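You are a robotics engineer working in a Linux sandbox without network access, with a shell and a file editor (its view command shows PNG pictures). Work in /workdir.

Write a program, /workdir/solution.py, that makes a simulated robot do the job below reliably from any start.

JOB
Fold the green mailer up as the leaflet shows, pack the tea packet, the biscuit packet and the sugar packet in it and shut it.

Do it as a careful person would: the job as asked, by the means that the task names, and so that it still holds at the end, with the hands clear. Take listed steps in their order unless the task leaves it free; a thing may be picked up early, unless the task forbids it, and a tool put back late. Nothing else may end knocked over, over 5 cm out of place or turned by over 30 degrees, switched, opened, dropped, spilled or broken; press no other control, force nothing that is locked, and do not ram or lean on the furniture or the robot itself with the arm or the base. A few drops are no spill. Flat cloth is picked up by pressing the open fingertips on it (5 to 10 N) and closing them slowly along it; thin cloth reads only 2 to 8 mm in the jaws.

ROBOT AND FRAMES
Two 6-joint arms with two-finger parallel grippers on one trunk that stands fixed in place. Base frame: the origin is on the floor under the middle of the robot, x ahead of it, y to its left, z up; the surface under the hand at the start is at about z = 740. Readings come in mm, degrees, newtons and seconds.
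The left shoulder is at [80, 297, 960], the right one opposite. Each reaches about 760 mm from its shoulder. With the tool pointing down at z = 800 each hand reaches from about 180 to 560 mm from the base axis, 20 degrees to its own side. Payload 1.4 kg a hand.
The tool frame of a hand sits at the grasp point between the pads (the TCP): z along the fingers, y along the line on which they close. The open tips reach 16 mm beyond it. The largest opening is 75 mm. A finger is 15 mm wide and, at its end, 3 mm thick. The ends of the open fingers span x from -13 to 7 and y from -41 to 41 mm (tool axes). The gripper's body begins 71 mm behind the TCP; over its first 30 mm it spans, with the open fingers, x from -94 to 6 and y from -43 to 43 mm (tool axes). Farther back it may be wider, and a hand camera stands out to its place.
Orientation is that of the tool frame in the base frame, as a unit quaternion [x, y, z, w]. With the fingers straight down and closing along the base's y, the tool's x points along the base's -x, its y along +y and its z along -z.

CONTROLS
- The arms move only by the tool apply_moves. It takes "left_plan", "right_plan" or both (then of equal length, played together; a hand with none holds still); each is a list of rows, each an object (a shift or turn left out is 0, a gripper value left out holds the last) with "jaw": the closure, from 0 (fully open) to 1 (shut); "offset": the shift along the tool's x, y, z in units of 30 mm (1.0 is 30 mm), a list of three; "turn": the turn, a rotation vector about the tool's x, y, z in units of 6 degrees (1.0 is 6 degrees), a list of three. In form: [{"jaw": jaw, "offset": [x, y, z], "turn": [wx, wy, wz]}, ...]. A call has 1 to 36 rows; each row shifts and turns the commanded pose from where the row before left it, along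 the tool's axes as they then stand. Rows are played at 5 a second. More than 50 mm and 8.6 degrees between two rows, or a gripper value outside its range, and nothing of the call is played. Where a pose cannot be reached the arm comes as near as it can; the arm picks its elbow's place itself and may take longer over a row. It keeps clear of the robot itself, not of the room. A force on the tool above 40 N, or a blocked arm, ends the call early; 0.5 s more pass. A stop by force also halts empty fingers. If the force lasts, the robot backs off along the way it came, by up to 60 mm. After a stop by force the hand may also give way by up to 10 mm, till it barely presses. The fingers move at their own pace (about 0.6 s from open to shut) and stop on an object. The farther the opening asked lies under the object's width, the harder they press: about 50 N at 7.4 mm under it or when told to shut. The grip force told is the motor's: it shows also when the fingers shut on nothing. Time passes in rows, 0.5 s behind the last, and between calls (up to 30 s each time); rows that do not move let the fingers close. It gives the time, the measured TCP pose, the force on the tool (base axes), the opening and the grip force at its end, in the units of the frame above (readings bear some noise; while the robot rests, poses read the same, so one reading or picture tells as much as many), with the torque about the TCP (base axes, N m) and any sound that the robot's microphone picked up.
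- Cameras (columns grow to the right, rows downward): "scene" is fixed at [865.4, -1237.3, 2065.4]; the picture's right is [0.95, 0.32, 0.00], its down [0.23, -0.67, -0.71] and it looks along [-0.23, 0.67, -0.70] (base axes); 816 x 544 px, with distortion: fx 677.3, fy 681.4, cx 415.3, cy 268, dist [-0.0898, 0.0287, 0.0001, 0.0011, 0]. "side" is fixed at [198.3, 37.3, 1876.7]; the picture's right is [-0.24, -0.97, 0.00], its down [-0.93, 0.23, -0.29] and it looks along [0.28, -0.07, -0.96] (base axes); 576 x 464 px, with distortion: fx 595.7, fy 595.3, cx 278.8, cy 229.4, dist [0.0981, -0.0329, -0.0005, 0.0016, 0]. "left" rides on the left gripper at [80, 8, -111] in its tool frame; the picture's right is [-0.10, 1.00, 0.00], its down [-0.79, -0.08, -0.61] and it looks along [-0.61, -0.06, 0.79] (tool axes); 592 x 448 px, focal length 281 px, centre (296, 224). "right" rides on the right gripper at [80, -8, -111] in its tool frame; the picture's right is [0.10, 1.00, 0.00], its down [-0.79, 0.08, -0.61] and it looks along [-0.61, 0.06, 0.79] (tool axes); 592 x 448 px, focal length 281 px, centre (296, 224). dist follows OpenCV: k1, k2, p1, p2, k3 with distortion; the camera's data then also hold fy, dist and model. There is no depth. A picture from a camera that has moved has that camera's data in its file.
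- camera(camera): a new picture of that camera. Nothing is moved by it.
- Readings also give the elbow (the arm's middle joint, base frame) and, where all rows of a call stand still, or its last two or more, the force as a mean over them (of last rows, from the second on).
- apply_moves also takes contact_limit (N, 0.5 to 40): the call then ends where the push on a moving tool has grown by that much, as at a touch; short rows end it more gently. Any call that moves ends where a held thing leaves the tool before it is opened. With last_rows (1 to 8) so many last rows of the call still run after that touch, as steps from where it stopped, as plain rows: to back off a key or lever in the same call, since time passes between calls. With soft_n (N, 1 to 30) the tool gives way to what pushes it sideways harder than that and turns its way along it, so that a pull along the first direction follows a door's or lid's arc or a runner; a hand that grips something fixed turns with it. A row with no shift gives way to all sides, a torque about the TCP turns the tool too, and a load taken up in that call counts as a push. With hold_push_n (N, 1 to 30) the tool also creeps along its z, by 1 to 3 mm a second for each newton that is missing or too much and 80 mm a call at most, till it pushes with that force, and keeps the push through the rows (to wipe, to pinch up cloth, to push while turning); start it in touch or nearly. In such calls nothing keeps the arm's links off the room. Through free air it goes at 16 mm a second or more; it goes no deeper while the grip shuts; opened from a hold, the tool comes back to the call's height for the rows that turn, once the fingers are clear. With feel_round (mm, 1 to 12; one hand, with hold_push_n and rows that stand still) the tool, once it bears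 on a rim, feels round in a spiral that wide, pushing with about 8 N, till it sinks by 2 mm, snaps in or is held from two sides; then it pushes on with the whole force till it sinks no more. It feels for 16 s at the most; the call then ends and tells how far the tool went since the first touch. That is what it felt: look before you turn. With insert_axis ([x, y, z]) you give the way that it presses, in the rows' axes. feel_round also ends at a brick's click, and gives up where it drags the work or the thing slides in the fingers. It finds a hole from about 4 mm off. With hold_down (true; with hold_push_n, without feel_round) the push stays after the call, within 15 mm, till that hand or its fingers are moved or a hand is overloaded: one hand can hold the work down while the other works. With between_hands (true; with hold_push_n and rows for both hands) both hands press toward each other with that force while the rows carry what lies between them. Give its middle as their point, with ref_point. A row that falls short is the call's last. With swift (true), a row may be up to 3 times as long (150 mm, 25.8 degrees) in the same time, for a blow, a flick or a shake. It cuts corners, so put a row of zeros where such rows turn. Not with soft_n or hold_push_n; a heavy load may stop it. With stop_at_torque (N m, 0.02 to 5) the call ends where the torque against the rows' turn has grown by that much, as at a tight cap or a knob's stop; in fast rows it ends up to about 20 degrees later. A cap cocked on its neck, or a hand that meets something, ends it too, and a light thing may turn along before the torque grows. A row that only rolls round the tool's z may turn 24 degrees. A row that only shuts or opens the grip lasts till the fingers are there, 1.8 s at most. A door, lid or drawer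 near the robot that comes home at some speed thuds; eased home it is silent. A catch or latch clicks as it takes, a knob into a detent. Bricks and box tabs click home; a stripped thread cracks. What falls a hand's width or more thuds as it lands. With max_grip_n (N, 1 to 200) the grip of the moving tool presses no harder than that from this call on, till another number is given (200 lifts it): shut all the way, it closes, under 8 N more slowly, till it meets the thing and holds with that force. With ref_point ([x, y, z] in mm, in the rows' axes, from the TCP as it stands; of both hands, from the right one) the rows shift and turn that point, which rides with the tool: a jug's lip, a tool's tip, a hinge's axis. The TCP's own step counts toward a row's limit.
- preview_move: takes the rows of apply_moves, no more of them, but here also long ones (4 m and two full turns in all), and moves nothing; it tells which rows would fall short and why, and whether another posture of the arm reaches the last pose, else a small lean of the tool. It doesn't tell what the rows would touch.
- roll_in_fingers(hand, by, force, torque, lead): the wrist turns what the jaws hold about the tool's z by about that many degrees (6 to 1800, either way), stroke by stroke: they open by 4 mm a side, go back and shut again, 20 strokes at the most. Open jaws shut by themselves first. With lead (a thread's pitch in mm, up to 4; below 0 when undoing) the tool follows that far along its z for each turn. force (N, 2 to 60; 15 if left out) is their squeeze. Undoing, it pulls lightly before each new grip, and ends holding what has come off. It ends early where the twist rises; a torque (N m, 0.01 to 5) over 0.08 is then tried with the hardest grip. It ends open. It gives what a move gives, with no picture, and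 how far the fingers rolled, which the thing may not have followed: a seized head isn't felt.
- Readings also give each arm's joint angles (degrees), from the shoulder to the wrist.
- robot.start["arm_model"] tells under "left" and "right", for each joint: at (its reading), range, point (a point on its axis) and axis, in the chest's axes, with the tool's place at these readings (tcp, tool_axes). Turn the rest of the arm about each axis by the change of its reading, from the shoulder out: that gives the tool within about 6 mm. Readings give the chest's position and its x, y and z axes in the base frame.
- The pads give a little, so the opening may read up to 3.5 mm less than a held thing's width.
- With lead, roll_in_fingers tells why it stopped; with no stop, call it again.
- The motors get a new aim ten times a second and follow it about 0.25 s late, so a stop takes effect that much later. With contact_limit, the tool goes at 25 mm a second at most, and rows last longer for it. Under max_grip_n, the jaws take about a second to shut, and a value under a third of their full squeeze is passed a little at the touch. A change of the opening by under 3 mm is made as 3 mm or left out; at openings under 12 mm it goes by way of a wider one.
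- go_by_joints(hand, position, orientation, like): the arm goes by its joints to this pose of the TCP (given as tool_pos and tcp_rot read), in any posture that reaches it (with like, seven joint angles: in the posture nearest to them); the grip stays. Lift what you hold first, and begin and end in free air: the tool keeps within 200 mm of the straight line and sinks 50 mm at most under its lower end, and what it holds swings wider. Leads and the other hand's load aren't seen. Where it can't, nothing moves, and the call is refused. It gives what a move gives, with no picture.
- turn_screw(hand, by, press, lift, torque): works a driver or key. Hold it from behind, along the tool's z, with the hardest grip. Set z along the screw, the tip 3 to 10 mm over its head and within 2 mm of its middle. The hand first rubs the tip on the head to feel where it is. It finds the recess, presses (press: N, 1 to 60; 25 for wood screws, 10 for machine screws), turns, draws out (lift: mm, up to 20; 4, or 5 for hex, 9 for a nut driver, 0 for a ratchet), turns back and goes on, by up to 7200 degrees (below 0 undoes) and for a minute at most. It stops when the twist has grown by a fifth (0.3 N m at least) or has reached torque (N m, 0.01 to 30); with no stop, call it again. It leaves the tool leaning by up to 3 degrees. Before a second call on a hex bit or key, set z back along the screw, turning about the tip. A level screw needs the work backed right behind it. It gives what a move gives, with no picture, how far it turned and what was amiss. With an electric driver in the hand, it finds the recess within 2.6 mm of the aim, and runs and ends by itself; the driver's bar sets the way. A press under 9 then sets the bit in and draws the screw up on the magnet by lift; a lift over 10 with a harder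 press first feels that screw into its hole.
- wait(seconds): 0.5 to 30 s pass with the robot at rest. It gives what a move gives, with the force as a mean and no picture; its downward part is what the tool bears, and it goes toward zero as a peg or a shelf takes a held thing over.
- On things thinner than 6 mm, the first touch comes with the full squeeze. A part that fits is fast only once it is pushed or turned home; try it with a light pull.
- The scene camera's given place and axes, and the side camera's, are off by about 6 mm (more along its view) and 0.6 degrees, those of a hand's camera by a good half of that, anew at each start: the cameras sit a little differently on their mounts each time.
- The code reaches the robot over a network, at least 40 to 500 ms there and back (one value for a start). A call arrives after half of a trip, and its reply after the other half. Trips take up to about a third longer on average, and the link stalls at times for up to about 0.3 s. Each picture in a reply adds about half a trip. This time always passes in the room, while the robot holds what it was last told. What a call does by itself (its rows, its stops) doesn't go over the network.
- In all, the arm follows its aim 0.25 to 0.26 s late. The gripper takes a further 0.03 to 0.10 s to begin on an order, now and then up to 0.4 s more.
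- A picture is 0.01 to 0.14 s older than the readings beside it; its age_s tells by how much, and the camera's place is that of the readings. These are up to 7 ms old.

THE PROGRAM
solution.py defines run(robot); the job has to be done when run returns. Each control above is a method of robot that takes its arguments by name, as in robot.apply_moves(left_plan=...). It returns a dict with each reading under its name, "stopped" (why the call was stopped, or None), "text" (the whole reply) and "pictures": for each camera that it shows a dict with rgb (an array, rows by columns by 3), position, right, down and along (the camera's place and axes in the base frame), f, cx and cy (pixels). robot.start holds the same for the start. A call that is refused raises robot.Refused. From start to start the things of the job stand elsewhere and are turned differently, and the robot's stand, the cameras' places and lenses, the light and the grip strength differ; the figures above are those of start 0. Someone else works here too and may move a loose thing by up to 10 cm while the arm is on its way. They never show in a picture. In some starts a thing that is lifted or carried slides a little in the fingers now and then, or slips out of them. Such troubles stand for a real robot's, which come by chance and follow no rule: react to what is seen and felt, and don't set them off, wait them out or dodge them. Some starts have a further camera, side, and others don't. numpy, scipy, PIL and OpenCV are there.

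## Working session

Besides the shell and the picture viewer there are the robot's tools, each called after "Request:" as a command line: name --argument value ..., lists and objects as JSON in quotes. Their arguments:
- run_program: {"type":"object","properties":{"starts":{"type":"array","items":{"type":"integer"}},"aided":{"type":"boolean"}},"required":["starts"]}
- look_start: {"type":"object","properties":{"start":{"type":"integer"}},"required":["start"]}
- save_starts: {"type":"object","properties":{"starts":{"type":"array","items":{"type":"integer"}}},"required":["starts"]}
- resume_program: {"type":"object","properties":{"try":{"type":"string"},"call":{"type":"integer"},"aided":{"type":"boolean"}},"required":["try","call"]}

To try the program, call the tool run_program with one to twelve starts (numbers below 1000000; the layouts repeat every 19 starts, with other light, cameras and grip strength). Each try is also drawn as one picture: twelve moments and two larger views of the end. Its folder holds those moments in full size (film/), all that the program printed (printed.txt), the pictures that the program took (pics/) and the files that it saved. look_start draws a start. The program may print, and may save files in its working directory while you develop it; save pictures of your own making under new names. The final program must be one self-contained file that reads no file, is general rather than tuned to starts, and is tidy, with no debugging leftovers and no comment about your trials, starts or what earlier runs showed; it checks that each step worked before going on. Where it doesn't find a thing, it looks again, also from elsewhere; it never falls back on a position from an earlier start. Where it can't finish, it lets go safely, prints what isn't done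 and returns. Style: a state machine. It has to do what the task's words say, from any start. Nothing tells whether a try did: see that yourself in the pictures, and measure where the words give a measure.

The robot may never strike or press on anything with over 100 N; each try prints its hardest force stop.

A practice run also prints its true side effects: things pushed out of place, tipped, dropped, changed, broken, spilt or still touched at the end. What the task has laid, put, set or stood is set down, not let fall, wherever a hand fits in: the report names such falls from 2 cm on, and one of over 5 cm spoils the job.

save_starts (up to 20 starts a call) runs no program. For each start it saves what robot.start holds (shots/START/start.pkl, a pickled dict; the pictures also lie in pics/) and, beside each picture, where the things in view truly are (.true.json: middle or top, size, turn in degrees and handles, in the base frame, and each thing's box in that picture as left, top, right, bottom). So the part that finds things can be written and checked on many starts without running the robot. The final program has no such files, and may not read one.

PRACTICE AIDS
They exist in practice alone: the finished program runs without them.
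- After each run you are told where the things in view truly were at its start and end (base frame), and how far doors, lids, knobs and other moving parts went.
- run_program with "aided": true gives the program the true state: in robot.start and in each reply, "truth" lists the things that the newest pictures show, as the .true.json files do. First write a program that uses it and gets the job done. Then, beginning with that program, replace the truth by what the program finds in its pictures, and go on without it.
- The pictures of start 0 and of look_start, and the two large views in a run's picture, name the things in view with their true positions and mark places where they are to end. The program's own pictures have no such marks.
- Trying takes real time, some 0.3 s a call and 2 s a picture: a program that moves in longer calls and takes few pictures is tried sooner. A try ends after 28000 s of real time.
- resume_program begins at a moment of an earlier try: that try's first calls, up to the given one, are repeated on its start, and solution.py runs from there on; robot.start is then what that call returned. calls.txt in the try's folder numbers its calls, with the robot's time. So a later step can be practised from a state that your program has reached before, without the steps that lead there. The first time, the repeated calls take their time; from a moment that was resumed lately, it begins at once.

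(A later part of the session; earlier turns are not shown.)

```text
truly, parts that move: green mailer left back ear turns from 90 (shut) to 0 (open) degrees: 0 at the start, -27.9 to 156.2 on the way, 89.5 at the end; green mailer left front ear turns from 90 (shut) to 0 (open) degrees: -0 at the start, -49.4 to 141.5 on the way, 89.5 at the end; green mailer left lid wing turns from 90 (shut) to 0 (open) degrees: 0 at the start, 0 to 167.9 on the way, 97.1 at the end; green mailer left inner wall turns from 90 (shut) to 0 (open) degrees: 0 at the start, -0.1 to 110 on the way, 89.8 at the end; green mailer left wall top turns from 90 (shut) to 0 (open) degrees: 0 at the start, -0.1 to 98.6 on the way, 89.7 at the end; green mailer front wall turns from 90 (shut) to 0 (open) degrees: 0 at the start, 0 to 152.5 on the way, 89.4 at the end; green mailer left outer wall turns from 90 (shut) to 0 (open) degrees: -0 at the start, -0.5 to 90.4 on the way, 89.6 at the end; green mailer back wall turns from 90 (shut) to 0 (open) degrees: -0 at the start, -0.1 to 147 on the way, 91 at the end

start 88: the program ran to its end; ended at 786 s after 391 calls; force stops 0; side effects: none; picture: runs/097_start88/film.png
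truly, at the start (base frame, mm): green mailer middle [408.0, 50.0, 741.0], turned -90.0 degrees; tea packet middle [303.0, 476.0, 748.0], turned 45.0 degrees; green mailer inside top [412.0, 50.0, 743.0], turned -90.0 degrees; biscuit packet middle [433.0, 354.0, 748.0], turned -27.0 degrees; sugar packet middle [297.0, -202.0, 748.0], turned -116.0 degrees; green mailer right front ear middle [314.0, -67.0, 741.0], turned to -0.0 degrees (shut 90.0, open 0.0); green mailer front wall middle [313.0, 49.0, 741.0], turned to -0.0 degrees (shut 90.0, open 0.0); green mailer right outer wall middle [408.0, -80.0, 741.0], turned to -0.0 degrees (shut 90.0, open 0.0); green mailer right wall top middle [408.0, -120.0, 741.0], turned to 0.0 degrees (shut 90.0, open 0.0); green mailer left inner wall middle [407.0, 259.0, 741.0], turned to 0.0 degrees (shut 90.0, open 0.0); green mailer left front ear middle [313.0, 166.0, 741.0], turned to -0.0 degrees (shut 90.0, open 0.0); green mailer right inner wall middle [408.0, -159.0, 741.0], turned to 0.0 degrees (shut 90.0, open 0.0); green mailer left wall top middle [407.0, 220.0, 741.0], turned to 0.0 degrees (shut 90.0, open 0.0); green mailer left outer wall middle [407.0, 180.0, 741.0], turned to -0.0 degrees (shut 90.0, open 0.0); green mailer right back ear middle [502.0, -66.0, 741.0], turned to 0.0 degrees (shut 90.0, open 0.0); green mailer back wall middle [503.0, 50.0, 741.0], turned to -0.0 degrees (shut 90.0, open 0.0)
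truly, at the end (base frame, mm): green mailer middle [391.0, -122.0, 776.0], turned -142.0 degrees; tea packet middle [362.0, 487.0, 748.0], turned 0.0 degrees; green mailer inside top [394.0, -125.0, 775.0], turned -142.0 degrees; biscuit packet middle [517.0, 446.0, 748.0], turned 0.0 degrees; sugar packet middle [365.0, -410.0, 748.0], turned 180.0 degrees; green mailer right front ear middle [311.0, -169.0, 835.0], turned to 86.5 degrees (shut 90.0, open 0.0); green mailer front wall middle [367.0, -93.0, 844.0], turned to 72.2 degrees (shut 90.0, open 0.0); green mailer right back ear middle [370.0, -240.0, 773.0], turned to 91.2 degrees (shut 90.0, open 0.0); green mailer right outer wall middle [289.0, -203.0, 776.0], turned to 0.2 degrees (shut 90.0, open 0.0); green mailer right wall top middle [258.0, -228.0, 776.0], turned to 0.4 degrees (shut 90.0, open 0.0); green mailer right inner wall middle [228.0, -253.0, 776.0], turned to 0.3 degrees (shut 90.0, open 0.0); green mailer right lid wing middle [416.0, -329.0, 747.0], turned to -5.7 degrees (shut 90.0, open 0.0); green mailer left front ear middle [455.0, -55.0, 835.0], turned to 87.0 degrees (shut 90.0, open 0.0); green mailer back wall middle [444.0, -189.0, 747.0], turned to 43.3 degrees (shut 90.0, open 0.0); green mailer lid middle [502.0, -262.0, 750.0], turned to -11.1 degrees (shut 90.0, open 0.0); green mailer left back ear middle [522.0, -120.0, 769.0], turned to 56.9 degrees (shut 90.0, open 0.0)
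truly, parts that move: green mailer right front ear turns from 90 (shut) to 0 (open) degrees: -0 at the start, -29.3 to 148.5 on the way, 86.5 at the end; green mailer front wall turns from 90 (shut) to 0 (open) degrees: -0 at the start, -0 to 147.3 on the way, 72.2 at the end; green mailer right outer wall turns from 90 (shut) to 0 (open) degrees: -0 at the start, -0.5 to 0.4 on the way, 0.2 at the end; green mailer right wall top turns from 90 (shut) to 0 (open) degrees: 0 at the start, 0 to 0.4 on the way, 0.4 at the end; green mailer left inner wall turns from 90 (shut) to 0 (open) degrees: 0 at the start, -0.1 to 0 on the way, -0.1 at the end; green mailer left front ear turns from 90 (shut) to 0 (open) degrees: -0 at the start, -28 to 149.2 on the way, 87 at the end; green mailer right inner wall turns from 90 (shut) to 0 (open) degrees: 0 at the start, 0 to 0.3 on the way, 0.3 at the end; green mailer left wall top turns from 90 (shut) to 0 (open) degrees: 0 at the start, -0.1 to 0 on the way, -0.1 at the end

start 90: the program ran to its end; ended at 1312 s after 596 calls; force stops 0; side effects: none; picture: runs/097_start90/film.png
truly, at the start (base frame, mm): green mailer middle [450.0, 16.0, 741.0], turned -32.0 degrees; tea packet middle [426.0, 470.0, 748.0], turned 107.0 degrees; green mailer inside top [452.0, 19.0, 743.0], turned -32.0 degrees; biscuit packet middle [359.0, 266.0, 748.0], turned -28.0 degrees; sugar packet middle [389.0, -223.0, 748.0], turned -89.0 degrees; green mailer left back ear middle [402.0, 157.0, 741.0], turned to 0.0 degrees (shut 90.0, open 0.0); green mailer left inner wall middle [273.0, 127.0, 741.0], turned to 0.0 degrees (shut 90.0, open 0.0); green mailer left wall top middle [306.0, 106.0, 741.0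], turned to 0.0 degrees (shut 90.0, open 0.0); green mailer left lid wing middle [459.0, 234.0, 741.0], turned to 0.0 degrees (shut 90.0, open 0.0); green mailer left outer wall middle [340.0, 85.0, 741.0], turned to -0.0 degrees (shut 90.0, open 0.0); green mailer left front ear middle [301.0, -2.0, 741.0], turned to -0.0 degrees (shut 90.0, open 0.0); green mailer front wall middle [399.0, -65.0, 741.0], turned to 0.0 degrees (shut 90.0, open 0.0); green mailer back wall middle [501.0, 96.0, 741.0], turned to -0.0 degrees (shut 90.0, open 0.0); green mailer lid middle [551.0, 176.0, 741.0], turned to -0.0 degrees (shut 90.0, open 0.0); green mailer right front ear middle [498.0, -126.0, 741.0], turned to -0.0 degrees (shut 90.0, open 0.0); green mailer tuck flap middle [599.0, 252.0, 741.0], turned to -0.0 degrees (shut 90.0, open 0.0)
truly, at the end (base frame, mm): green mailer middle [431.0, 10.0, 741.0], turned -92.0 degrees; tea packet middle [430.0, 14.0, 751.0], turned -4.0 degrees; green mailer inside top [435.0, 10.0, 743.0], turned -92.0 degrees; biscuit packet middle [433.0, 12.0, 768.0], turned -3.0 degrees; sugar packet middle [433.0, 9.0, 784.0], turned 2.0 degrees; green mailer left wall top middle [434.0, 100.0, 814.0], turned to 90.5 degrees (shut 90.0, open 0.0); green mailer right wall top middle [429.0, -80.0, 815.0], turned to 90.2 degrees (shut 90.0, open 0.0); green mailer left front ear middle [401.0, 101.0, 777.0], turned to 89.5 degrees (shut 90.0, open 0.0); green mailer right front ear middle [396.0, -79.0, 777.0], turned to 89.5 degrees (shut 90.0, open 0.0); green mailer left outer wall middle [434.0, 103.0, 778.0], turned to 89.6 degrees (shut 90.0, open 0.0); green mailer left lid wing middle [435.0, 89.0, 785.0], turned to 95.3 degrees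 (shut 90.0, open 0.0); green mailer left inner wall middle [434.0, 96.0, 778.0], turned to 89.0 degrees (shut 90.0, open 0.0); green mailer right outer wall middle [428.0, -84.0, 778.0], turned to 89.6 degrees (shut 90.0, open 0.0); green mailer right lid wing middle [431.0, -70.0, 785.0], turned to 95.3 degrees (shut 90.0, open 0.0); green mailer right inner wall middle [429.0, -77.0, 779.0], turned to 89.2 degrees (shut 90.0, open 0.0); green mailer left back ear middle [466.0, 99.0, 776.0], turned to 89.5 degrees (shut 90.0, open 0.0)
truly, parts that move: green mailer left back ear turns from 90 (shut) to 0 (open) degrees: 0 at the start, -28.1 to 151.4 on the way, 89.5 at the end; green mailer left inner wall turns from 90 (shut) to 0 (open) degrees: 0 at the start, 0 to 110.4 on the way, 89 at the end; green mailer left wall top turns from 90 (shut) to 0 (open) degrees: 0 at the start, 0 to 98.8 on the way, 90.5 at the end; green mailer left lid wing turns from 90 (shut) to 0 (open) degrees: 0 at the start, 0 to 165.9 on the way, 95.3 at the end; green mailer left outer wall turns from 90 (shut) to 0 (open) degrees: -0 at the start, -0.4 to 90.4 on the way, 89.6 at the end; green mailer left front ear turns from 90 (shut) to 0 (open) degrees: -0 at the start, -47.9 to 149.5 on the way, 89.5 at the end; green mailer front wall turns from 90 (shut) to 0 (open) degrees: 0 at the start, 0 to 152 on the way, 89.4 at the end; green mailer back wall turns from 90 (shut) to 0 (open) degrees: -0 at the start, -0 to 147.3 on the way, 91 at the end

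start 92: the program ran to its end; ended at 1258 s after 570 calls; force stops 0; side effects: none; picture: runs/097_start92/film.png
truly, at the start (base frame, mm): green mailer middle [433.0, -37.0, 741.0], turned -33.0 degrees; tea packet middle [538.0, 431.0, 748.0], turned 67.0 degrees; green mailer inside top [435.0, -34.0, 743.0], turned -33.0 degrees; biscuit packet middle [686.0, 314.0, 748.0], turned 78.0 degrees; sugar packet middle [496.0, -397.0, 748.0], turned -78.0 degrees; green mailer left front ear middle [284.0, -52.0, 741.0], turned to -0.0 degrees (shut 90.0, open 0.0); green mailer front wall middle [381.0, -117.0, 741.0], turned to 0.0 degrees (shut 90.0, open 0.0); green mailer left lid wing middle [445.0, 181.0, 741.0], turned to 0.0 degrees (shut 90.0, open 0.0); green mailer left back ear middle [387.0, 105.0, 741.0], turned to 0.0 degrees (shut 90.0, open 0.0); green mailer left outer wall middle [324.0, 34.0, 741.0], turned to -0.0 degrees (shut 90.0, open 0.0); green mailer left inner wall middle [258.0, 77.0, 741.0], turned to 0.0 degrees (shut 90.0, open 0.0); green mailer left wall top middle [291.0, 56.0, 741.0], turned to 0.0 degrees (shut 90.0, open 0.0); green mailer right front ear middle [479.0, -179.0, 741.0], turned to -0.0 degrees (shut 90.0, open 0.0); green mailer lid middle [537.0, 122.0, 741.0], turned to -0.0 degrees (shut 90.0, open 0.0); green mailer back wall middle [485.0, 43.0, 741.0], turned to -0.0 degrees (shut 90.0, open 0.0); green mailer right outer wall middle [542.0, -108.0, 741.0], turned to -0.0 degrees (shut 90.0, open 0.0)
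truly, at the end (base frame, mm): green mailer middle [428.0, 15.0, 741.0], turned -92.0 degrees; tea packet middle [431.0, 17.0, 751.0], turned -4.0 degrees; green mailer inside top [432.0, 15.0, 743.0], turned -92.0 degrees; biscuit packet middle [432.0, 15.0, 768.0], turned 177.0 degrees; sugar packet middle [433.0, 14.0, 784.0], turned -1.0 degrees; green mailer left wall top middle [431.0, 105.0, 815.0], turned to 89.5 degrees (shut 90.0, open 0.0); green mailer left front ear middle [399.0, 106.0, 777.0], turned to 89.5 degrees (shut 90.0, open 0.0); green mailer right wall top middle [424.0, -75.0, 814.0], turned to 90.7 degrees (shut 90.0, open 0.0); green mailer left outer wall middle [432.0, 108.0, 778.0], turned to 89.6 degrees (shut 90.0, open 0.0); green mailer right front ear middle [391.0, -74.0, 777.0], turned to 89.5 degrees (shut 90.0, open 0.0); green mailer left lid wing middle [432.0, 93.0, 785.0], turned to 97.8 degrees (shut 90.0, open 0.0); green mailer left inner wall middle [431.0, 101.0, 779.0], turned to 89.9 degrees (shut 90.0, open 0.0); green mailer right outer wall middle [424.0, -79.0, 778.0], turned to 89.6 degrees (shut 90.0, open 0.0); green mailer right inner wall middle [424.0, -72.0, 778.0], turned to 88.8 degrees (shut 90.0, open 0.0); green mailer right lid wing middle [426.0, -64.0, 785.0], turned to 97.5 degrees (shut 90.0, open 0.0); green mailer left back ear middle [463.0, 103.0, 776.0], turned to 89.5 degrees (shut 90.0, open 0.0)
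truly, parts that move: green mailer left front ear turns from 90 (shut) to 0 (open) degrees: -0 at the start, -50 to 152.4 on the way, 89.5 at the end; green mailer front wall turns from 90 (shut) to 0 (open) degrees: 0 at the start, 0 to 152.6 on the way, 89.3 at the end; green mailer left lid wing turns from 90 (shut) to 0 (open) degrees: 0 at the start, 0 to 167.9 on the way, 97.8 at the end; green mailer left back ear turns from 90 (shut) to 0 (open) degrees: 0 at the start, -29 to 151.6 on the way, 89.5 at the end; green mailer left outer wall turns from 90 (shut) to 0 (open) degrees: -0 at the start, -0.5 to 90.4 on the way, 89.6 at the end; green mailer left inner wall turns from 90 (shut) to 0 (open) degrees: 0 at the start, -0.1 to 110.7 on the way, 89.9 at the end; green mailer left wall top turns from 90 (shut) to 0 (open) degrees: 0 at the start, 0 to 98.7 on the way, 89.5 at the end; green mailer right front ear turns from 90 (shut) to 0 (open) degrees: -0 at the start, -46.4 to 148.5 on the way, 89.5 at the end

start 93: the program ran to its end; ended at 1316 s after 636 calls; force stops 1, the hardest at 40 N; side effects: none; picture: runs/097_start93/film.png
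truly, at the start (base frame, mm): green mailer middle [492.0, -158.0, 741.0], turned -147.0 degrees; tea packet middle [561.0, 193.0, 748.0], turned -52.0 degrees; green mailer inside top [494.0, -161.0, 743.0], turned -147.0 degrees; biscuit packet middle [360.0, 107.0, 748.0], turned 21.0 degrees; sugar packet middle [350.0, -425.0, 748.0], turned -60.0 degrees; green mailer right front ear middle [343.0, -143.0, 741.0], turned to -0.0 degrees (shut 90.0, open 0.0); green mailer right wall top middle [350.0, -251.0, 741.0], turned to 0.0 degrees (shut 90.0, open 0.0); green mailer front wall middle [440.0, -78.0, 741.0], turned to 0.0 degrees (shut 90.0, open 0.0); green mailer right inner wall middle [317.0, -272.0, 741.0], turned to 0.0 degrees (shut 90.0, open 0.0); green mailer right outer wall middle [383.0, -229.0, 741.0], turned to -0.0 degrees (shut 90.0, open 0.0); green mailer left front ear middle [538.0, -16.0, 741.0], turned to -0.0 degrees (shut 90.0, open 0.0); green mailer right back ear middle [446.0, -301.0, 741.0], turned to 0.0 degrees (shut 90.0, open 0.0); green mailer back wall middle [544.0, -238.0, 741.0], turned to -0.0 degrees (shut 90.0, open 0.0); green mailer left outer wall middle [601.0, -87.0, 741.0], turned to -0.0 degrees (shut 90.0, open 0.0); green mailer right lid wing middle [504.0, -376.0, 741.0], turned to 0.0 degrees (shut 90.0, open 0.0); green mailer left wall top middle [634.0, -65.0, 741.0], turned to 0.0 degrees (shut 90.0, open 0.0)
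truly, at the end (base frame, mm): green mailer middle [435.0, 13.0, 741.0], turned -92.0 degrees; tea packet middle [436.0, 14.0, 751.0], turned -3.0 degrees; biscuit packet middle [436.0, 15.0, 768.0], turned -2.0 degrees; sugar packet middle [436.0, 7.0, 784.0], turned 0.0 degrees; green mailer left wall top middle [439.0, 103.0, 815.0], turned to 89.9 degrees (shut 90.0, open 0.0); green mailer right wall top middle [432.0, -77.0, 815.0], turned to 90.1 degrees (shut 90.0, open 0.0); green mailer left front ear middle [406.0, 104.0, 777.0], turned to 89.5 degrees (shut 90.0, open 0.0); green mailer right front ear middle [399.0, -76.0, 777.0], turned to 89.5 degrees (shut 90.0, open 0.0); green mailer left outer wall middle [439.0, 107.0, 778.0], turned to 89.6 degrees (shut 90.0, open 0.0); green mailer left lid wing middle [440.0, 92.0, 785.0], turned to 96.4 degrees (shut 90.0, open 0.0); green mailer left inner wall middle [438.0, 100.0, 779.0], turned to 89.5 degrees (shut 90.0, open 0.0); green mailer right outer wall middle [432.0, -80.0, 778.0], turned to 89.6 degrees (shut 90.0, open 0.0); green mailer right inner wall middle [432.0, -73.0, 779.0], turned to 89.3 degrees (shut 90.0, open 0.0); green mailer right lid wing middle [434.0, -66.0, 785.0], turned to 95.7 degrees (shut 90.0, open 0.0); green mailer left back ear middle [471.0, 102.0, 776.0], turned to 89.5 degrees (shut 90.0, open 0.0); green mailer right back ear middle [464.0, -78.0, 776.0], turned to 89.5 degrees (shut 90.0, open 0.0)
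truly, parts that move: green mailer right front ear turns from 90 (shut) to 0 (open) degrees: -0 at the start, -21 to 142.3 on the way, 89.5 at the end; green mailer right wall top turns from 90 (shut) to 0 (open) degrees: 0 at the start, -0.1 to 99.1 on the way, 90.1 at the end; green mailer front wall turns from 90 (shut) to 0 (open) degrees: 0 at the start, 0 to 142.5 on the way, 89.4 at the end; green mailer right inner wall turns from 90 (shut) to 0 (open) degrees: 0 at the start, -0.1 to 110 on the way, 89.3 at the end; green mailer right outer wall turns from 90 (shut) to 0 (open) degrees: -0 at the start, -0.5 to 90.4 on the way, 89.6 at the end; green mailer left front ear turns from 90 (shut) to 0 (open) degrees: -0 at the start, -16.3 to 149.8 on the way, 89.5 at the end; green mailer right back ear turns from 90 (shut) to 0 (open) degrees: 0 at the start, -20.9 to 154.1 on the way, 89.5 at the end; green mailer back wall turns from 90 (shut) to 0 (open) degrees: -0 at the start, -0 to 150.1 on the way, 91 at the end

start 94: the program ran to its end; ended at 1273 s after 630 calls; force stops 1, the hardest at 40 N; side effects: none; picture: runs/097_start94/film.png
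truly, at the start (base frame, mm): green mailer middle [524.0, -123.0, 741.0], turned 35.0 degrees; tea packet middle [349.0, 245.0, 748.0], turned -157.0 degrees; green mailer inside top [521.0, -120.0, 743.0], turned 35.0 degrees; biscuit packet middle [486.0, 238.0, 748.0], turned -8.0 degrees; sugar packet middle [334.0, -465.0, 748.0], turned -63.0 degrees; green mailer tuck flap middle [363.0, 106.0, 741.0], turned to -0.0 degrees (shut 90.0, open 0.0); green mailer left inner wall middle [352.0, -243.0, 741.0], turned to 0.0 degrees (shut 90.0, open 0.0); green mailer left wall top middle [384.0, -220.0, 741.0], turned to 0.0 degrees (shut 90.0, open 0.0); green mailer lid middle [415.0, 32.0, 741.0], turned to -0.0 degrees (shut 90.0, open 0.0); green mailer left outer wall middle [417.0, -198.0, 741.0], turned to -0.0 degrees (shut 90.0, open 0.0); green mailer left lid wing middle [326.0, -31.0, 741.0], turned to 0.0 degrees (shut 90.0, open 0.0); green mailer left back ear middle [374.0, -113.0, 741.0], turned to 0.0 degrees (shut 90.0, open 0.0); green mailer right lid wing middle [505.0, 95.0, 741.0], turned to 0.0 degrees (shut 90.0, open 0.0); green mailer left front ear middle [482.0, -267.0, 741.0], turned to -0.0 degrees (shut 90.0, open 0.0); green mailer back wall middle [469.0, -45.0, 741.0], turned to -0.0 degrees (shut 90.0, open 0.0); green mailer right back ear middle [565.0, 21.0, 741.0], turned to 0.0 degrees (shut 90.0, open 0.0)
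truly, at the end (base frame, mm): green mailer middle [427.0, 12.0, 741.0], turned -93.0 degrees; tea packet middle [429.0, 16.0, 751.0], turned 175.0 degrees; green mailer inside top [431.0, 12.0, 743.0], turned -93.0 degrees; biscuit packet middle [430.0, 14.0, 768.0], turned -6.0 degrees; sugar packet middle [435.0, 12.0, 784.0], turned -2.0 degrees; green mailer left wall top middle [432.0, 102.0, 815.0], turned to 88.8 degrees (shut 90.0, open 0.0); green mailer right wall top middle [423.0, -78.0, 815.0], turned to 90.2 degrees (shut 90.0, open 0.0); green mailer left front ear middle [399.0, 104.0, 777.0], turned to 89.5 degrees (shut 90.0, open 0.0); green mailer right front ear middle [390.0, -76.0, 777.0], turned to 89.5 degrees (shut 90.0, open 0.0); green mailer left outer wall middle [432.0, 106.0, 778.0], turned to 89.6 degrees (shut 90.0, open 0.0); green mailer left lid wing middle [433.0, 91.0, 785.0], turned to 96.9 degrees (shut 90.0, open 0.0); green mailer left inner wall middle [431.0, 98.0, 779.0], turned to 90.7 degrees (shut 90.0, open 0.0); green mailer right outer wall middle [423.0, -81.0, 778.0], turned to 89.6 degrees (shut 90.0, open 0.0); green mailer right lid wing middle [425.0, -68.0, 785.0], turned to 94.7 degrees (shut 90.0, open 0.0); green mailer right inner wall middle [423.0, -74.0, 779.0], turned to 89.2 degrees (shut 90.0, open 0.0); green mailer left back ear middle [464.0, 101.0, 776.0], turned to 89.5 degrees (shut 90.0, open 0.0)
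truly, parts that move: green mailer tuck flap turns from 90 (shut) to 0 (open) degrees: -0 at the start, -0 to 114.5 on the way, 88.3 at the end; green mailer left inner wall turns from 90 (shut) to 0 (open) degrees: 0 at the start, -0.1 to 112 on the way, 90.7 at the end; green mailer left wall top turns from 90 (shut) to 0 (open) degrees: 0 at the start, -0.1 to 97.1 on the way, 88.8 at the end; green mailer lid turns from 90 (shut) to 0 (open) degrees: -0 at the start, -23.5 to 91.4 on the way, 91.4 at the end; green mailer left outer wall turns from 90 (shut) to 0 (open) degrees: -0 at the start, -0 to 90.4 on the way, 89.6 at the end; green mailer left lid wing turns from 90 (shut) to 0 (open) degrees: 0 at the start, 0 to 167.6 on the way, 96.9 at the end; green mailer left back ear turns from 90 (shut) to 0 (open) degrees: 0 at the start, -26.7 to 154.4 on the way, 89.5 at the end; green mailer right lid wing turns from 90 (shut) to 0 (open) degrees: 0 at the start, -18.1 to 165.1 on the way, 94.7 at the end

start 87: the program ran to its end; ended at 1189 s after 582 calls; force stops 0; side effects: none; picture: runs/097_start87/film.png
truly, at the start (base frame, mm): green mailer middle [401.0, -124.0, 741.0], turned -90.0 degrees; tea packet middle [392.0, 214.0, 748.0], turned 139.0 degrees; green mailer inside top [405.0, -124.0, 743.0], turned -90.0 degrees; biscuit packet middle [569.0, 248.0, 748.0], turned 82.0 degrees; sugar packet middle [570.0, -335.0, 748.0], turned -106.0 degrees; green mailer left inner wall middle [400.0, 85.0, 741.0], turned to 0.0 degrees (shut 90.0, open 0.0); green mailer left wall top middle [400.0, 46.0, 741.0], turned to 0.0 degrees (shut 90.0, open 0.0); green mailer left front ear middle [306.0, -8.0, 741.0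], turned to -0.0 degrees (shut 90.0, open 0.0); green mailer left outer wall middle [400.0, 6.0, 741.0], turned to -0.0 degrees (shut 90.0, open 0.0); green mailer front wall middle [306.0, -124.0, 741.0], turned to -0.0 degrees (shut 90.0, open 0.0); green mailer right front ear middle [307.0, -241.0, 741.0], turned to -0.0 degrees (shut 90.0, open 0.0); green mailer left back ear middle [495.0, -7.0, 741.0], turned to 0.0 degrees (shut 90.0, open 0.0); green mailer right outer wall middle [401.0, -254.0, 741.0], turned to -0.0 degrees (shut 90.0, open 0.0); green mailer right wall top middle [402.0, -294.0, 741.0], turned to 0.0 degrees (shut 90.0, open 0.0); green mailer right inner wall middle [402.0, -333.0, 741.0], turned to 0.0 degrees (shut 90.0, open 0.0); green mailer back wall middle [497.0, -124.0, 741.0], turned to -0.0 degrees (shut 90.0, open 0.0)
truly, at the end (base frame, mm): green mailer middle [429.0, 11.0, 741.0], turned -91.0 degrees; tea packet middle [429.0, 15.0, 751.0], turned 175.0 degrees; green mailer inside top [433.0, 11.0, 743.0], turned -91.0 degrees; biscuit packet middle [431.0, 14.0, 768.0], turned 177.0 degrees; sugar packet middle [430.0, 10.0, 784.0], turned -179.0 degrees; green mailer left wall top middle [431.0, 101.0, 815.0], turned to 89.3 degrees (shut 90.0, open 0.0); green mailer left front ear middle [398.0, 101.0, 777.0], turned to 89.5 degrees (shut 90.0, open 0.0); green mailer right wall top middle [428.0, -79.0, 815.0], turned to 90.0 degrees (shut 90.0, open 0.0); green mailer left outer wall middle [431.0, 104.0, 778.0], turned to 89.6 degrees (shut 90.0, open 0.0); green mailer left lid wing middle [432.0, 90.0, 785.0], turned to 96.7 degrees (shut 90.0, open 0.0); green mailer left inner wall middle [431.0, 97.0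, 779.0], turned to 90.1 degrees (shut 90.0, open 0.0); green mailer right front ear middle [395.0, -79.0, 777.0], turned to 89.5 degrees (shut 90.0, open 0.0); green mailer right outer wall middle [428.0, -83.0, 778.0], turned to 89.6 degrees (shut 90.0, open 0.0); green mailer right lid wing middle [430.0, -69.0, 785.0], turned to 95.3 degrees (shut 90.0, open 0.0); green mailer right inner wall middle [428.0, -76.0, 779.0], turned to 89.5 degrees (shut 90.0, open 0.0); green mailer left back ear middle [463.0, 100.0, 776.0], turned to 89.5 degrees (shut 90.0, open 0.0)
truly, parts that move: green mailer left inner wall turns from 90 (shut) to 0 (open) degrees: 0 at the start, -0.1 to 111.9 on the way, 90.1 at the end; green mailer left wall top turns from 90 (shut) to 0 (open) degrees: 0 at the start, 0 to 96.8 on the way, 89.3 at the end; green mailer left front ear turns from 90 (shut) to 0 (open) degrees: -0 at the start, -12.9 to 148.7 on the way, 89.5 at the end; green mailer left outer wall turns from 90 (shut) to 0 (open) degrees: -0 at the start, -0 to 90.4 on the way, 89.6 at the end; green mailer front wall turns from 90 (shut) to 0 (open) degrees: -0 at the start, -0 to 141.3 on the way, 89.4 at the end; green mailer right front ear turns from 90 (shut) to 0 (open) degrees: -0 at the start, -21.5 to 144.6 on the way, 89.5 at the end; green mailer left back ear turns from 90 (shut) to 0 (open) degrees: 0 at the start, -27.9 to 148.9 on the way, 89.5 at the end; green mailer right outer wall turns from 90 (shut) to 0 (open) degrees: -0 at the start, -0 to 90.3 on the way, 89.6 at the end

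start 96: the program ran to its end; ended at 1460 s after 658 calls; force stops 0; side effects: none; picture: runs/097_start96/film.png
truly, at the start (base frame, mm): green mailer middle [506.0, 18.0, 741.0], turned 113.0 degrees; tea packet middle [370.0, 368.0, 748.0], turned -38.0 degrees; green mailer inside top [503.0, 16.0, 743.0], turned 113.0 degrees; biscuit packet middle [585.0, 255.0, 748.0], turned -108.0 degrees; sugar packet middle [437.0, -332.0, 748.0], turned -109.0 degrees; green mailer lid middle [332.0, -57.0, 741.0], turned to -0.0 degrees (shut 90.0, open 0.0); green mailer tuck flap middle [249.0, -93.0, 741.0], turned to -0.0 degrees (shut 90.0, open 0.0); green mailer right inner wall middle [423.0, 210.0, 741.0], turned to 0.0 degrees (shut 90.0, open 0.0); green mailer left lid wing middle [376.0, -157.0, 741.0], turned to 0.0 degrees (shut 90.0, open 0.0); green mailer right wall top middle [439.0, 174.0, 741.0], turned to 0.0 degrees (shut 90.0, open 0.0); green mailer right outer wall middle [455.0, 137.0, 741.0], turned to -0.0 degrees (shut 90.0, open 0.0); green mailer back wall middle [418.0, -20.0, 741.0], turned to -0.0 degrees (shut 90.0, open 0.0); green mailer right back ear middle [374.0, 87.0, 741.0], turned to 0.0 degrees (shut 90.0, open 0.0); green mailer left back ear middle [466.0, -126.0, 741.0], turned to 0.0 degrees (shut 90.0, open 0.0); green mailer right lid wing middle [289.0, 43.0, 741.0], turned to 0.0 degrees (shut 90.0, open 0.0); green mailer right front ear middle [546.0, 162.0, 741.0], turned to -0.0 degrees (shut 90.0, open 0.0)
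truly, at the end (base frame, mm): green mailer middle [431.0, 9.0, 741.0], turned -93.0 degrees; tea packet middle [434.0, 11.0, 751.0], turned -5.0 degrees; green mailer inside top [435.0, 8.0, 743.0], turned -93.0 degrees; biscuit packet middle [435.0, 15.0, 768.0], turned 173.0 degrees; sugar packet middle [435.0, 5.0, 784.0], turned 0.0 degrees; green mailer left wall top middle [436.0, 99.0, 815.0], turned to 89.1 degrees (shut 90.0, open 0.0); green mailer right wall top middle [426.0, -81.0, 815.0], turned to 90.1 degrees (shut 90.0, open 0.0); green mailer left front ear middle [403.0, 101.0, 777.0], turned to 89.5 degrees (shut 90.0, open 0.0); green mailer right front ear middle [393.0, -79.0, 777.0], turned to 89.5 degrees (shut 90.0, open 0.0); green mailer left outer wall middle [436.0, 102.0, 778.0], turned to 89.6 degrees (shut 90.0, open 0.0); green mailer left lid wing middle [437.0, 87.0, 785.0], turned to 97.9 degrees (shut 90.0, open 0.0); green mailer left inner wall middle [436.0, 95.0, 779.0], turned to 90.3 degrees (shut 90.0, open 0.0); green mailer right outer wall middle [425.0, -85.0, 778.0], turned to 89.6 degrees (shut 90.0, open 0.0); green mailer right inner wall middle [426.0, -78.0, 779.0], turned to 89.3 degrees (shut 90.0, open 0.0); green mailer right lid wing middle [428.0, -70.0, 785.0], turned to 96.8 degrees (shut 90.0, open 0.0); green mailer left back ear middle [468.0, 97.0, 776.0], turned to 89.5 degrees (shut 90.0, open 0.0)
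truly, parts that move: green mailer lid turns from 90 (shut) to 0 (open) degrees: -0 at the start, -18.8 to 91.5 on the way, 91.5 at the end; green mailer tuck flap turns from 90 (shut) to 0 (open) degrees: -0 at the start, -0 to 114.4 on the way, 88.1 at the end; green mailer right inner wall turns from 90 (shut) to 0 (open) degrees: 0 at the start, -0.1 to 110 on the way, 89.3 at the end; green mailer left lid wing turns from 90 (shut) to 0 (open) degrees: 0 at the start, 0 to 167.6 on the way, 97.9 at the end; green mailer right wall top turns from 90 (shut) to 0 (open) degrees: 0 at the start, 0 to 99.3 on the way, 90.1 at the end; green mailer right outer wall turns from 90 (shut) to 0 (open) degrees: -0 at the start, -0.4 to 90.3 on the way, 89.6 at the end; green mailer back wall turns from 90 (shut) to 0 (open) degrees: -0 at the start, -0.1 to 147.2 on the way, 90.8 at the end; green mailer right back ear turns from 90 (shut) to 0 (open) degrees: 0 at the start, -13.5 to 153.5 on the way, 89.5 at the end

start 100: the program ran to its end; ended at 1311 s after 626 calls; force stops 0; side effects: none; picture: runs/097_start100/film.png
truly, at the start (base frame, mm): green mailer middle [464.0, -28.0, 741.0], turned 149.0 degrees; tea packet middle [529.0, 277.0, 748.0], turned -151.0 degrees; green mailer inside top [462.0, -31.0, 743.0], turned 149.0 degrees; biscuit packet middle [332.0, 213.0, 748.0], turned -79.0 degrees; sugar packet middle [534.0, -309.0, 748.0], turned 102.0 degrees; green mailer right front ear middle [414.0, 113.0, 741.0], turned to -0.0 degrees (shut 90.0, open 0.0); green mailer right inner wall middle [286.0, 80.0, 741.0], turned to 0.0 degrees (shut 90.0, open 0.0); green mailer right wall top middle [319.0, 60.0,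 741.0], turned to 0.0 degrees (shut 90.0, open 0.0); green mailer right outer wall middle [353.0, 40.0, 741.0], turned to -0.0 degrees (shut 90.0, open 0.0); green mailer right lid wing middle [273.0, -133.0, 741.0], turned to 0.0 degrees (shut 90.0, open 0.0); green mailer right back ear middle [316.0, -48.0, 741.0], turned to 0.0 degrees (shut 90.0, open 0.0); green mailer lid middle [366.0, -190.0, 741.0], turned to -0.0 degrees (shut 90.0, open 0.0); green mailer front wall middle [514.0, 54.0, 741.0], turned to 0.0 degrees (shut 90.0, open 0.0); green mailer back wall middle [415.0, -110.0, 741.0], turned to -0.0 degrees (shut 90.0, open 0.0); green mailer tuck flap middle [320.0, -267.0, 741.0], turned to -0.0 degrees (shut 90.0, open 0.0); green mailer left lid wing middle [460.0, -246.0, 741.0], turned to 0.0 degrees (shut 90.0, open 0.0)
truly, at the end (base frame, mm): green mailer middle [431.0, 8.0, 741.0], turned -92.0 degrees; tea packet middle [431.0, 10.0, 751.0], turned 177.0 degrees; green mailer inside top [435.0, 8.0, 743.0], turned -92.0 degrees; biscuit packet middle [433.0, 9.0, 768.0], turned -3.0 degrees; sugar packet middle [436.0, 6.0, 784.0], turned 180.0 degrees; green mailer left wall top middle [434.0, 98.0, 815.0], turned to 89.6 degrees (shut 90.0, open 0.0); green mailer right wall top middle [428.0, -82.0, 815.0], turned to 89.9 degrees (shut 90.0, open 0.0); green mailer left front ear middle [401.0, 99.0, 777.0], turned to 89.5 degrees (shut 90.0, open 0.0); green mailer right front ear middle [395.0, -81.0, 777.0], turned to 89.5 degrees (shut 90.0, open 0.0); green mailer left outer wall middle [434.0, 101.0, 778.0], turned to 89.6 degrees (shut 90.0, open 0.0); green mailer left lid wing middle [436.0, 86.0, 785.0], turned to 98.1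 degrees (shut 90.0, open 0.0); green mailer left inner wall middle [434.0, 94.0, 779.0], turned to 89.8 degrees (shut 90.0, open 0.0); green mailer right outer wall middle [428.0, -85.0, 778.0], turned to 89.6 degrees (shut 90.0, open 0.0); green mailer right inner wall middle [428.0, -78.0, 779.0], turned to 89.5 degrees (shut 90.0, open 0.0); green mailer right lid wing middle [430.0, -70.0, 785.0], turned to 97.5 degrees (shut 90.0, open 0.0); green mailer left back ear middle [466.0, 97.0, 776.0], turned to 89.5 degrees (shut 90.0, open 0.0)
truly, parts that move: green mailer right front ear turns from 90 (shut) to 0 (open) degrees: -0 at the start, -47.4 to 141.8 on the way, 89.5 at the end; green mailer right inner wall turns from 90 (shut) to 0 (open) degrees: 0 at the start, 0 to 109.8 on the way, 89.5 at the end; green mailer right wall top turns from 90 (shut) to 0 (open) degrees: 0 at the start, -0.1 to 99.5 on the way, 89.9 at the end; green mailer right outer wall turns from 90 (shut) to 0 (open) degrees: -0 at the start, -0.3 to 90.3 on the way, 89.6 at the end; green mailer right lid wing turns from 90 (shut) to 0 (open) degrees: 0 at the start, -42.7 to 168.5 on the way, 97.5 at the end; green mailer right back ear turns from 90 (shut) to 0 (open) degrees: 0 at the start, -14.9 to 155.4 on the way, 89.5 at the end; green mailer lid turns from 90 (shut) to 0 (open) degrees: -0 at the start, -19.5 to 91.4 on the way, 91.4 at the end; green mailer front wall turns from 90 (shut) to 0 (open) degrees: 0 at the start, 0 to 151.9 on the way, 89.4 at the end

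start 101: the program ran to its end; ended at 1303 s after 644 calls; force stops 1, the hardest at 40 N; side effects: none; picture: runs/097_start101/film.png
truly, at the start (base frame, mm): green mailer middle [455.0, -142.0, 741.0], turned 53.0 degrees; tea packet middle [333.0, 301.0, 748.0], turned -109.0 degrees; green mailer inside top [451.0, -139.0, 743.0], turned 53.0 degrees; biscuit packet middle [560.0, 150.0, 748.0], turned 126.0 degrees; sugar packet middle [343.0, -433.0, 748.0], turned -71.0 degrees; green mailer left back ear middle [309.0, -179.0, 741.0], turned to 0.0 degrees (shut 90.0, open 0.0); green mailer right lid wing middle [368.0, 59.0, 741.0], turned to 0.0 degrees (shut 90.0, open 0.0); green mailer left outer wall middle [377.0, -246.0, 741.0], turned to -0.0 degrees (shut 90.0, open 0.0); green mailer left wall top middle [353.0, -278.0, 741.0], turned to 0.0 degrees (shut 90.0, open 0.0); green mailer left inner wall middle [330.0, -309.0, 741.0], turned to 0.0 degrees (shut 90.0, open 0.0); green mailer lid middle [303.0, -29.0, 741.0], turned to -0.0 degrees (shut 90.0, open 0.0); green mailer tuck flap middle [230.0, 25.0, 741.0], turned to -0.0 degrees (shut 90.0, open 0.0); green mailer back wall middle [378.0, -85.0, 741.0], turned to -0.0 degrees (shut 90.0, open 0.0); green mailer left lid wing middle [237.0, -116.0, 741.0], turned to 0.0 degrees (shut 90.0, open 0.0); green mailer right back ear middle [449.0, 8.0, 741.0], turned to 0.0 degrees (shut 90.0, open 0.0); green mailer left front ear middle [460.0, -291.0, 741.0], turned to -0.0 degrees (shut 90.0, open 0.0)
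truly, at the end (base frame, mm): green mailer middle [435.0, 13.0, 741.0], turned -93.0 degrees; tea packet middle [437.0, 20.0, 751.0], turned -5.0 degrees; biscuit packet middle [437.0, 17.0, 768.0], turned 174.0 degrees; sugar packet middle [441.0, 10.0, 784.0], turned 0.0 degrees; green mailer left wall top middle [439.0, 104.0, 815.0], turned to 89.3 degrees (shut 90.0, open 0.0); green mailer right wall top middle [431.0, -77.0, 814.0], turned to 91.1 degrees (shut 90.0, open 0.0); green mailer left front ear middle [407.0, 105.0, 777.0], turned to 89.5 degrees (shut 90.0, open 0.0); green mailer right front ear middle [399.0, -75.0, 777.0], turned to 89.5 degrees (shut 90.0, open 0.0); green mailer left outer wall middle [440.0, 107.0, 778.0], turned to 89.6 degrees (shut 90.0, open 0.0); green mailer left lid wing middle [440.0, 92.0, 785.0], turned to 97.1 degrees (shut 90.0, open 0.0); green mailer left inner wall middle [439.0, 100.0, 779.0], turned to 90.1 degrees (shut 90.0, open 0.0); green mailer right outer wall middle [431.0, -80.0, 778.0], turned to 89.6 degrees (shut 90.0, open 0.0); green mailer right inner wall middle [432.0, -73.0, 778.0], turned to 88.4 degrees (shut 90.0, open 0.0); green mailer right lid wing middle [434.0, -65.0, 785.0], turned to 97.1 degrees (shut 90.0, open 0.0); green mailer left back ear middle [471.0, 102.0, 776.0], turned to 89.5 degrees (shut 90.0, open 0.0); green mailer front wall middle [376.0, 16.0, 778.0], turned to 89.4 degrees (shut 90.0, open 0.0)
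truly, parts that move: green mailer left back ear turns from 90 (shut) to 0 (open) degrees: 0 at the start, -24.4 to 149 on the way, 89.5 at the end; green mailer right lid wing turns from 90 (shut) to 0 (open) degrees: 0 at the start, -29.7 to 167.9 on the way, 97.1 at the end; green mailer left outer wall turns from 90 (shut) to 0 (open) degrees: -0 at the start, -0.5 to 90.4 on the way, 89.6 at the end; green mailer left wall top turns from 90 (shut) to 0 (open) degrees: 0 at the start, -0.1 to 96.8 on the way, 89.3 at the end; green mailer left inner wall turns from 90 (shut) to 0 (open) degrees: 0 at the start, -0.1 to 112.5 on the way, 90.1 at the end; green mailer lid turns from 90 (shut) to 0 (open) degrees: -0 at the start, -18.7 to 91.4 on the way, 91.4 at the end; green mailer tuck flap turns from 90 (shut) to 0 (open) degrees: -0 at the start, -0 to 114.4 on the way, 88.3 at the end; green mailer back wall turns from 90 (shut) to 0 (open) degrees: -0 at the start, -0.1 to 145.4 on the way, 91 at the end
```

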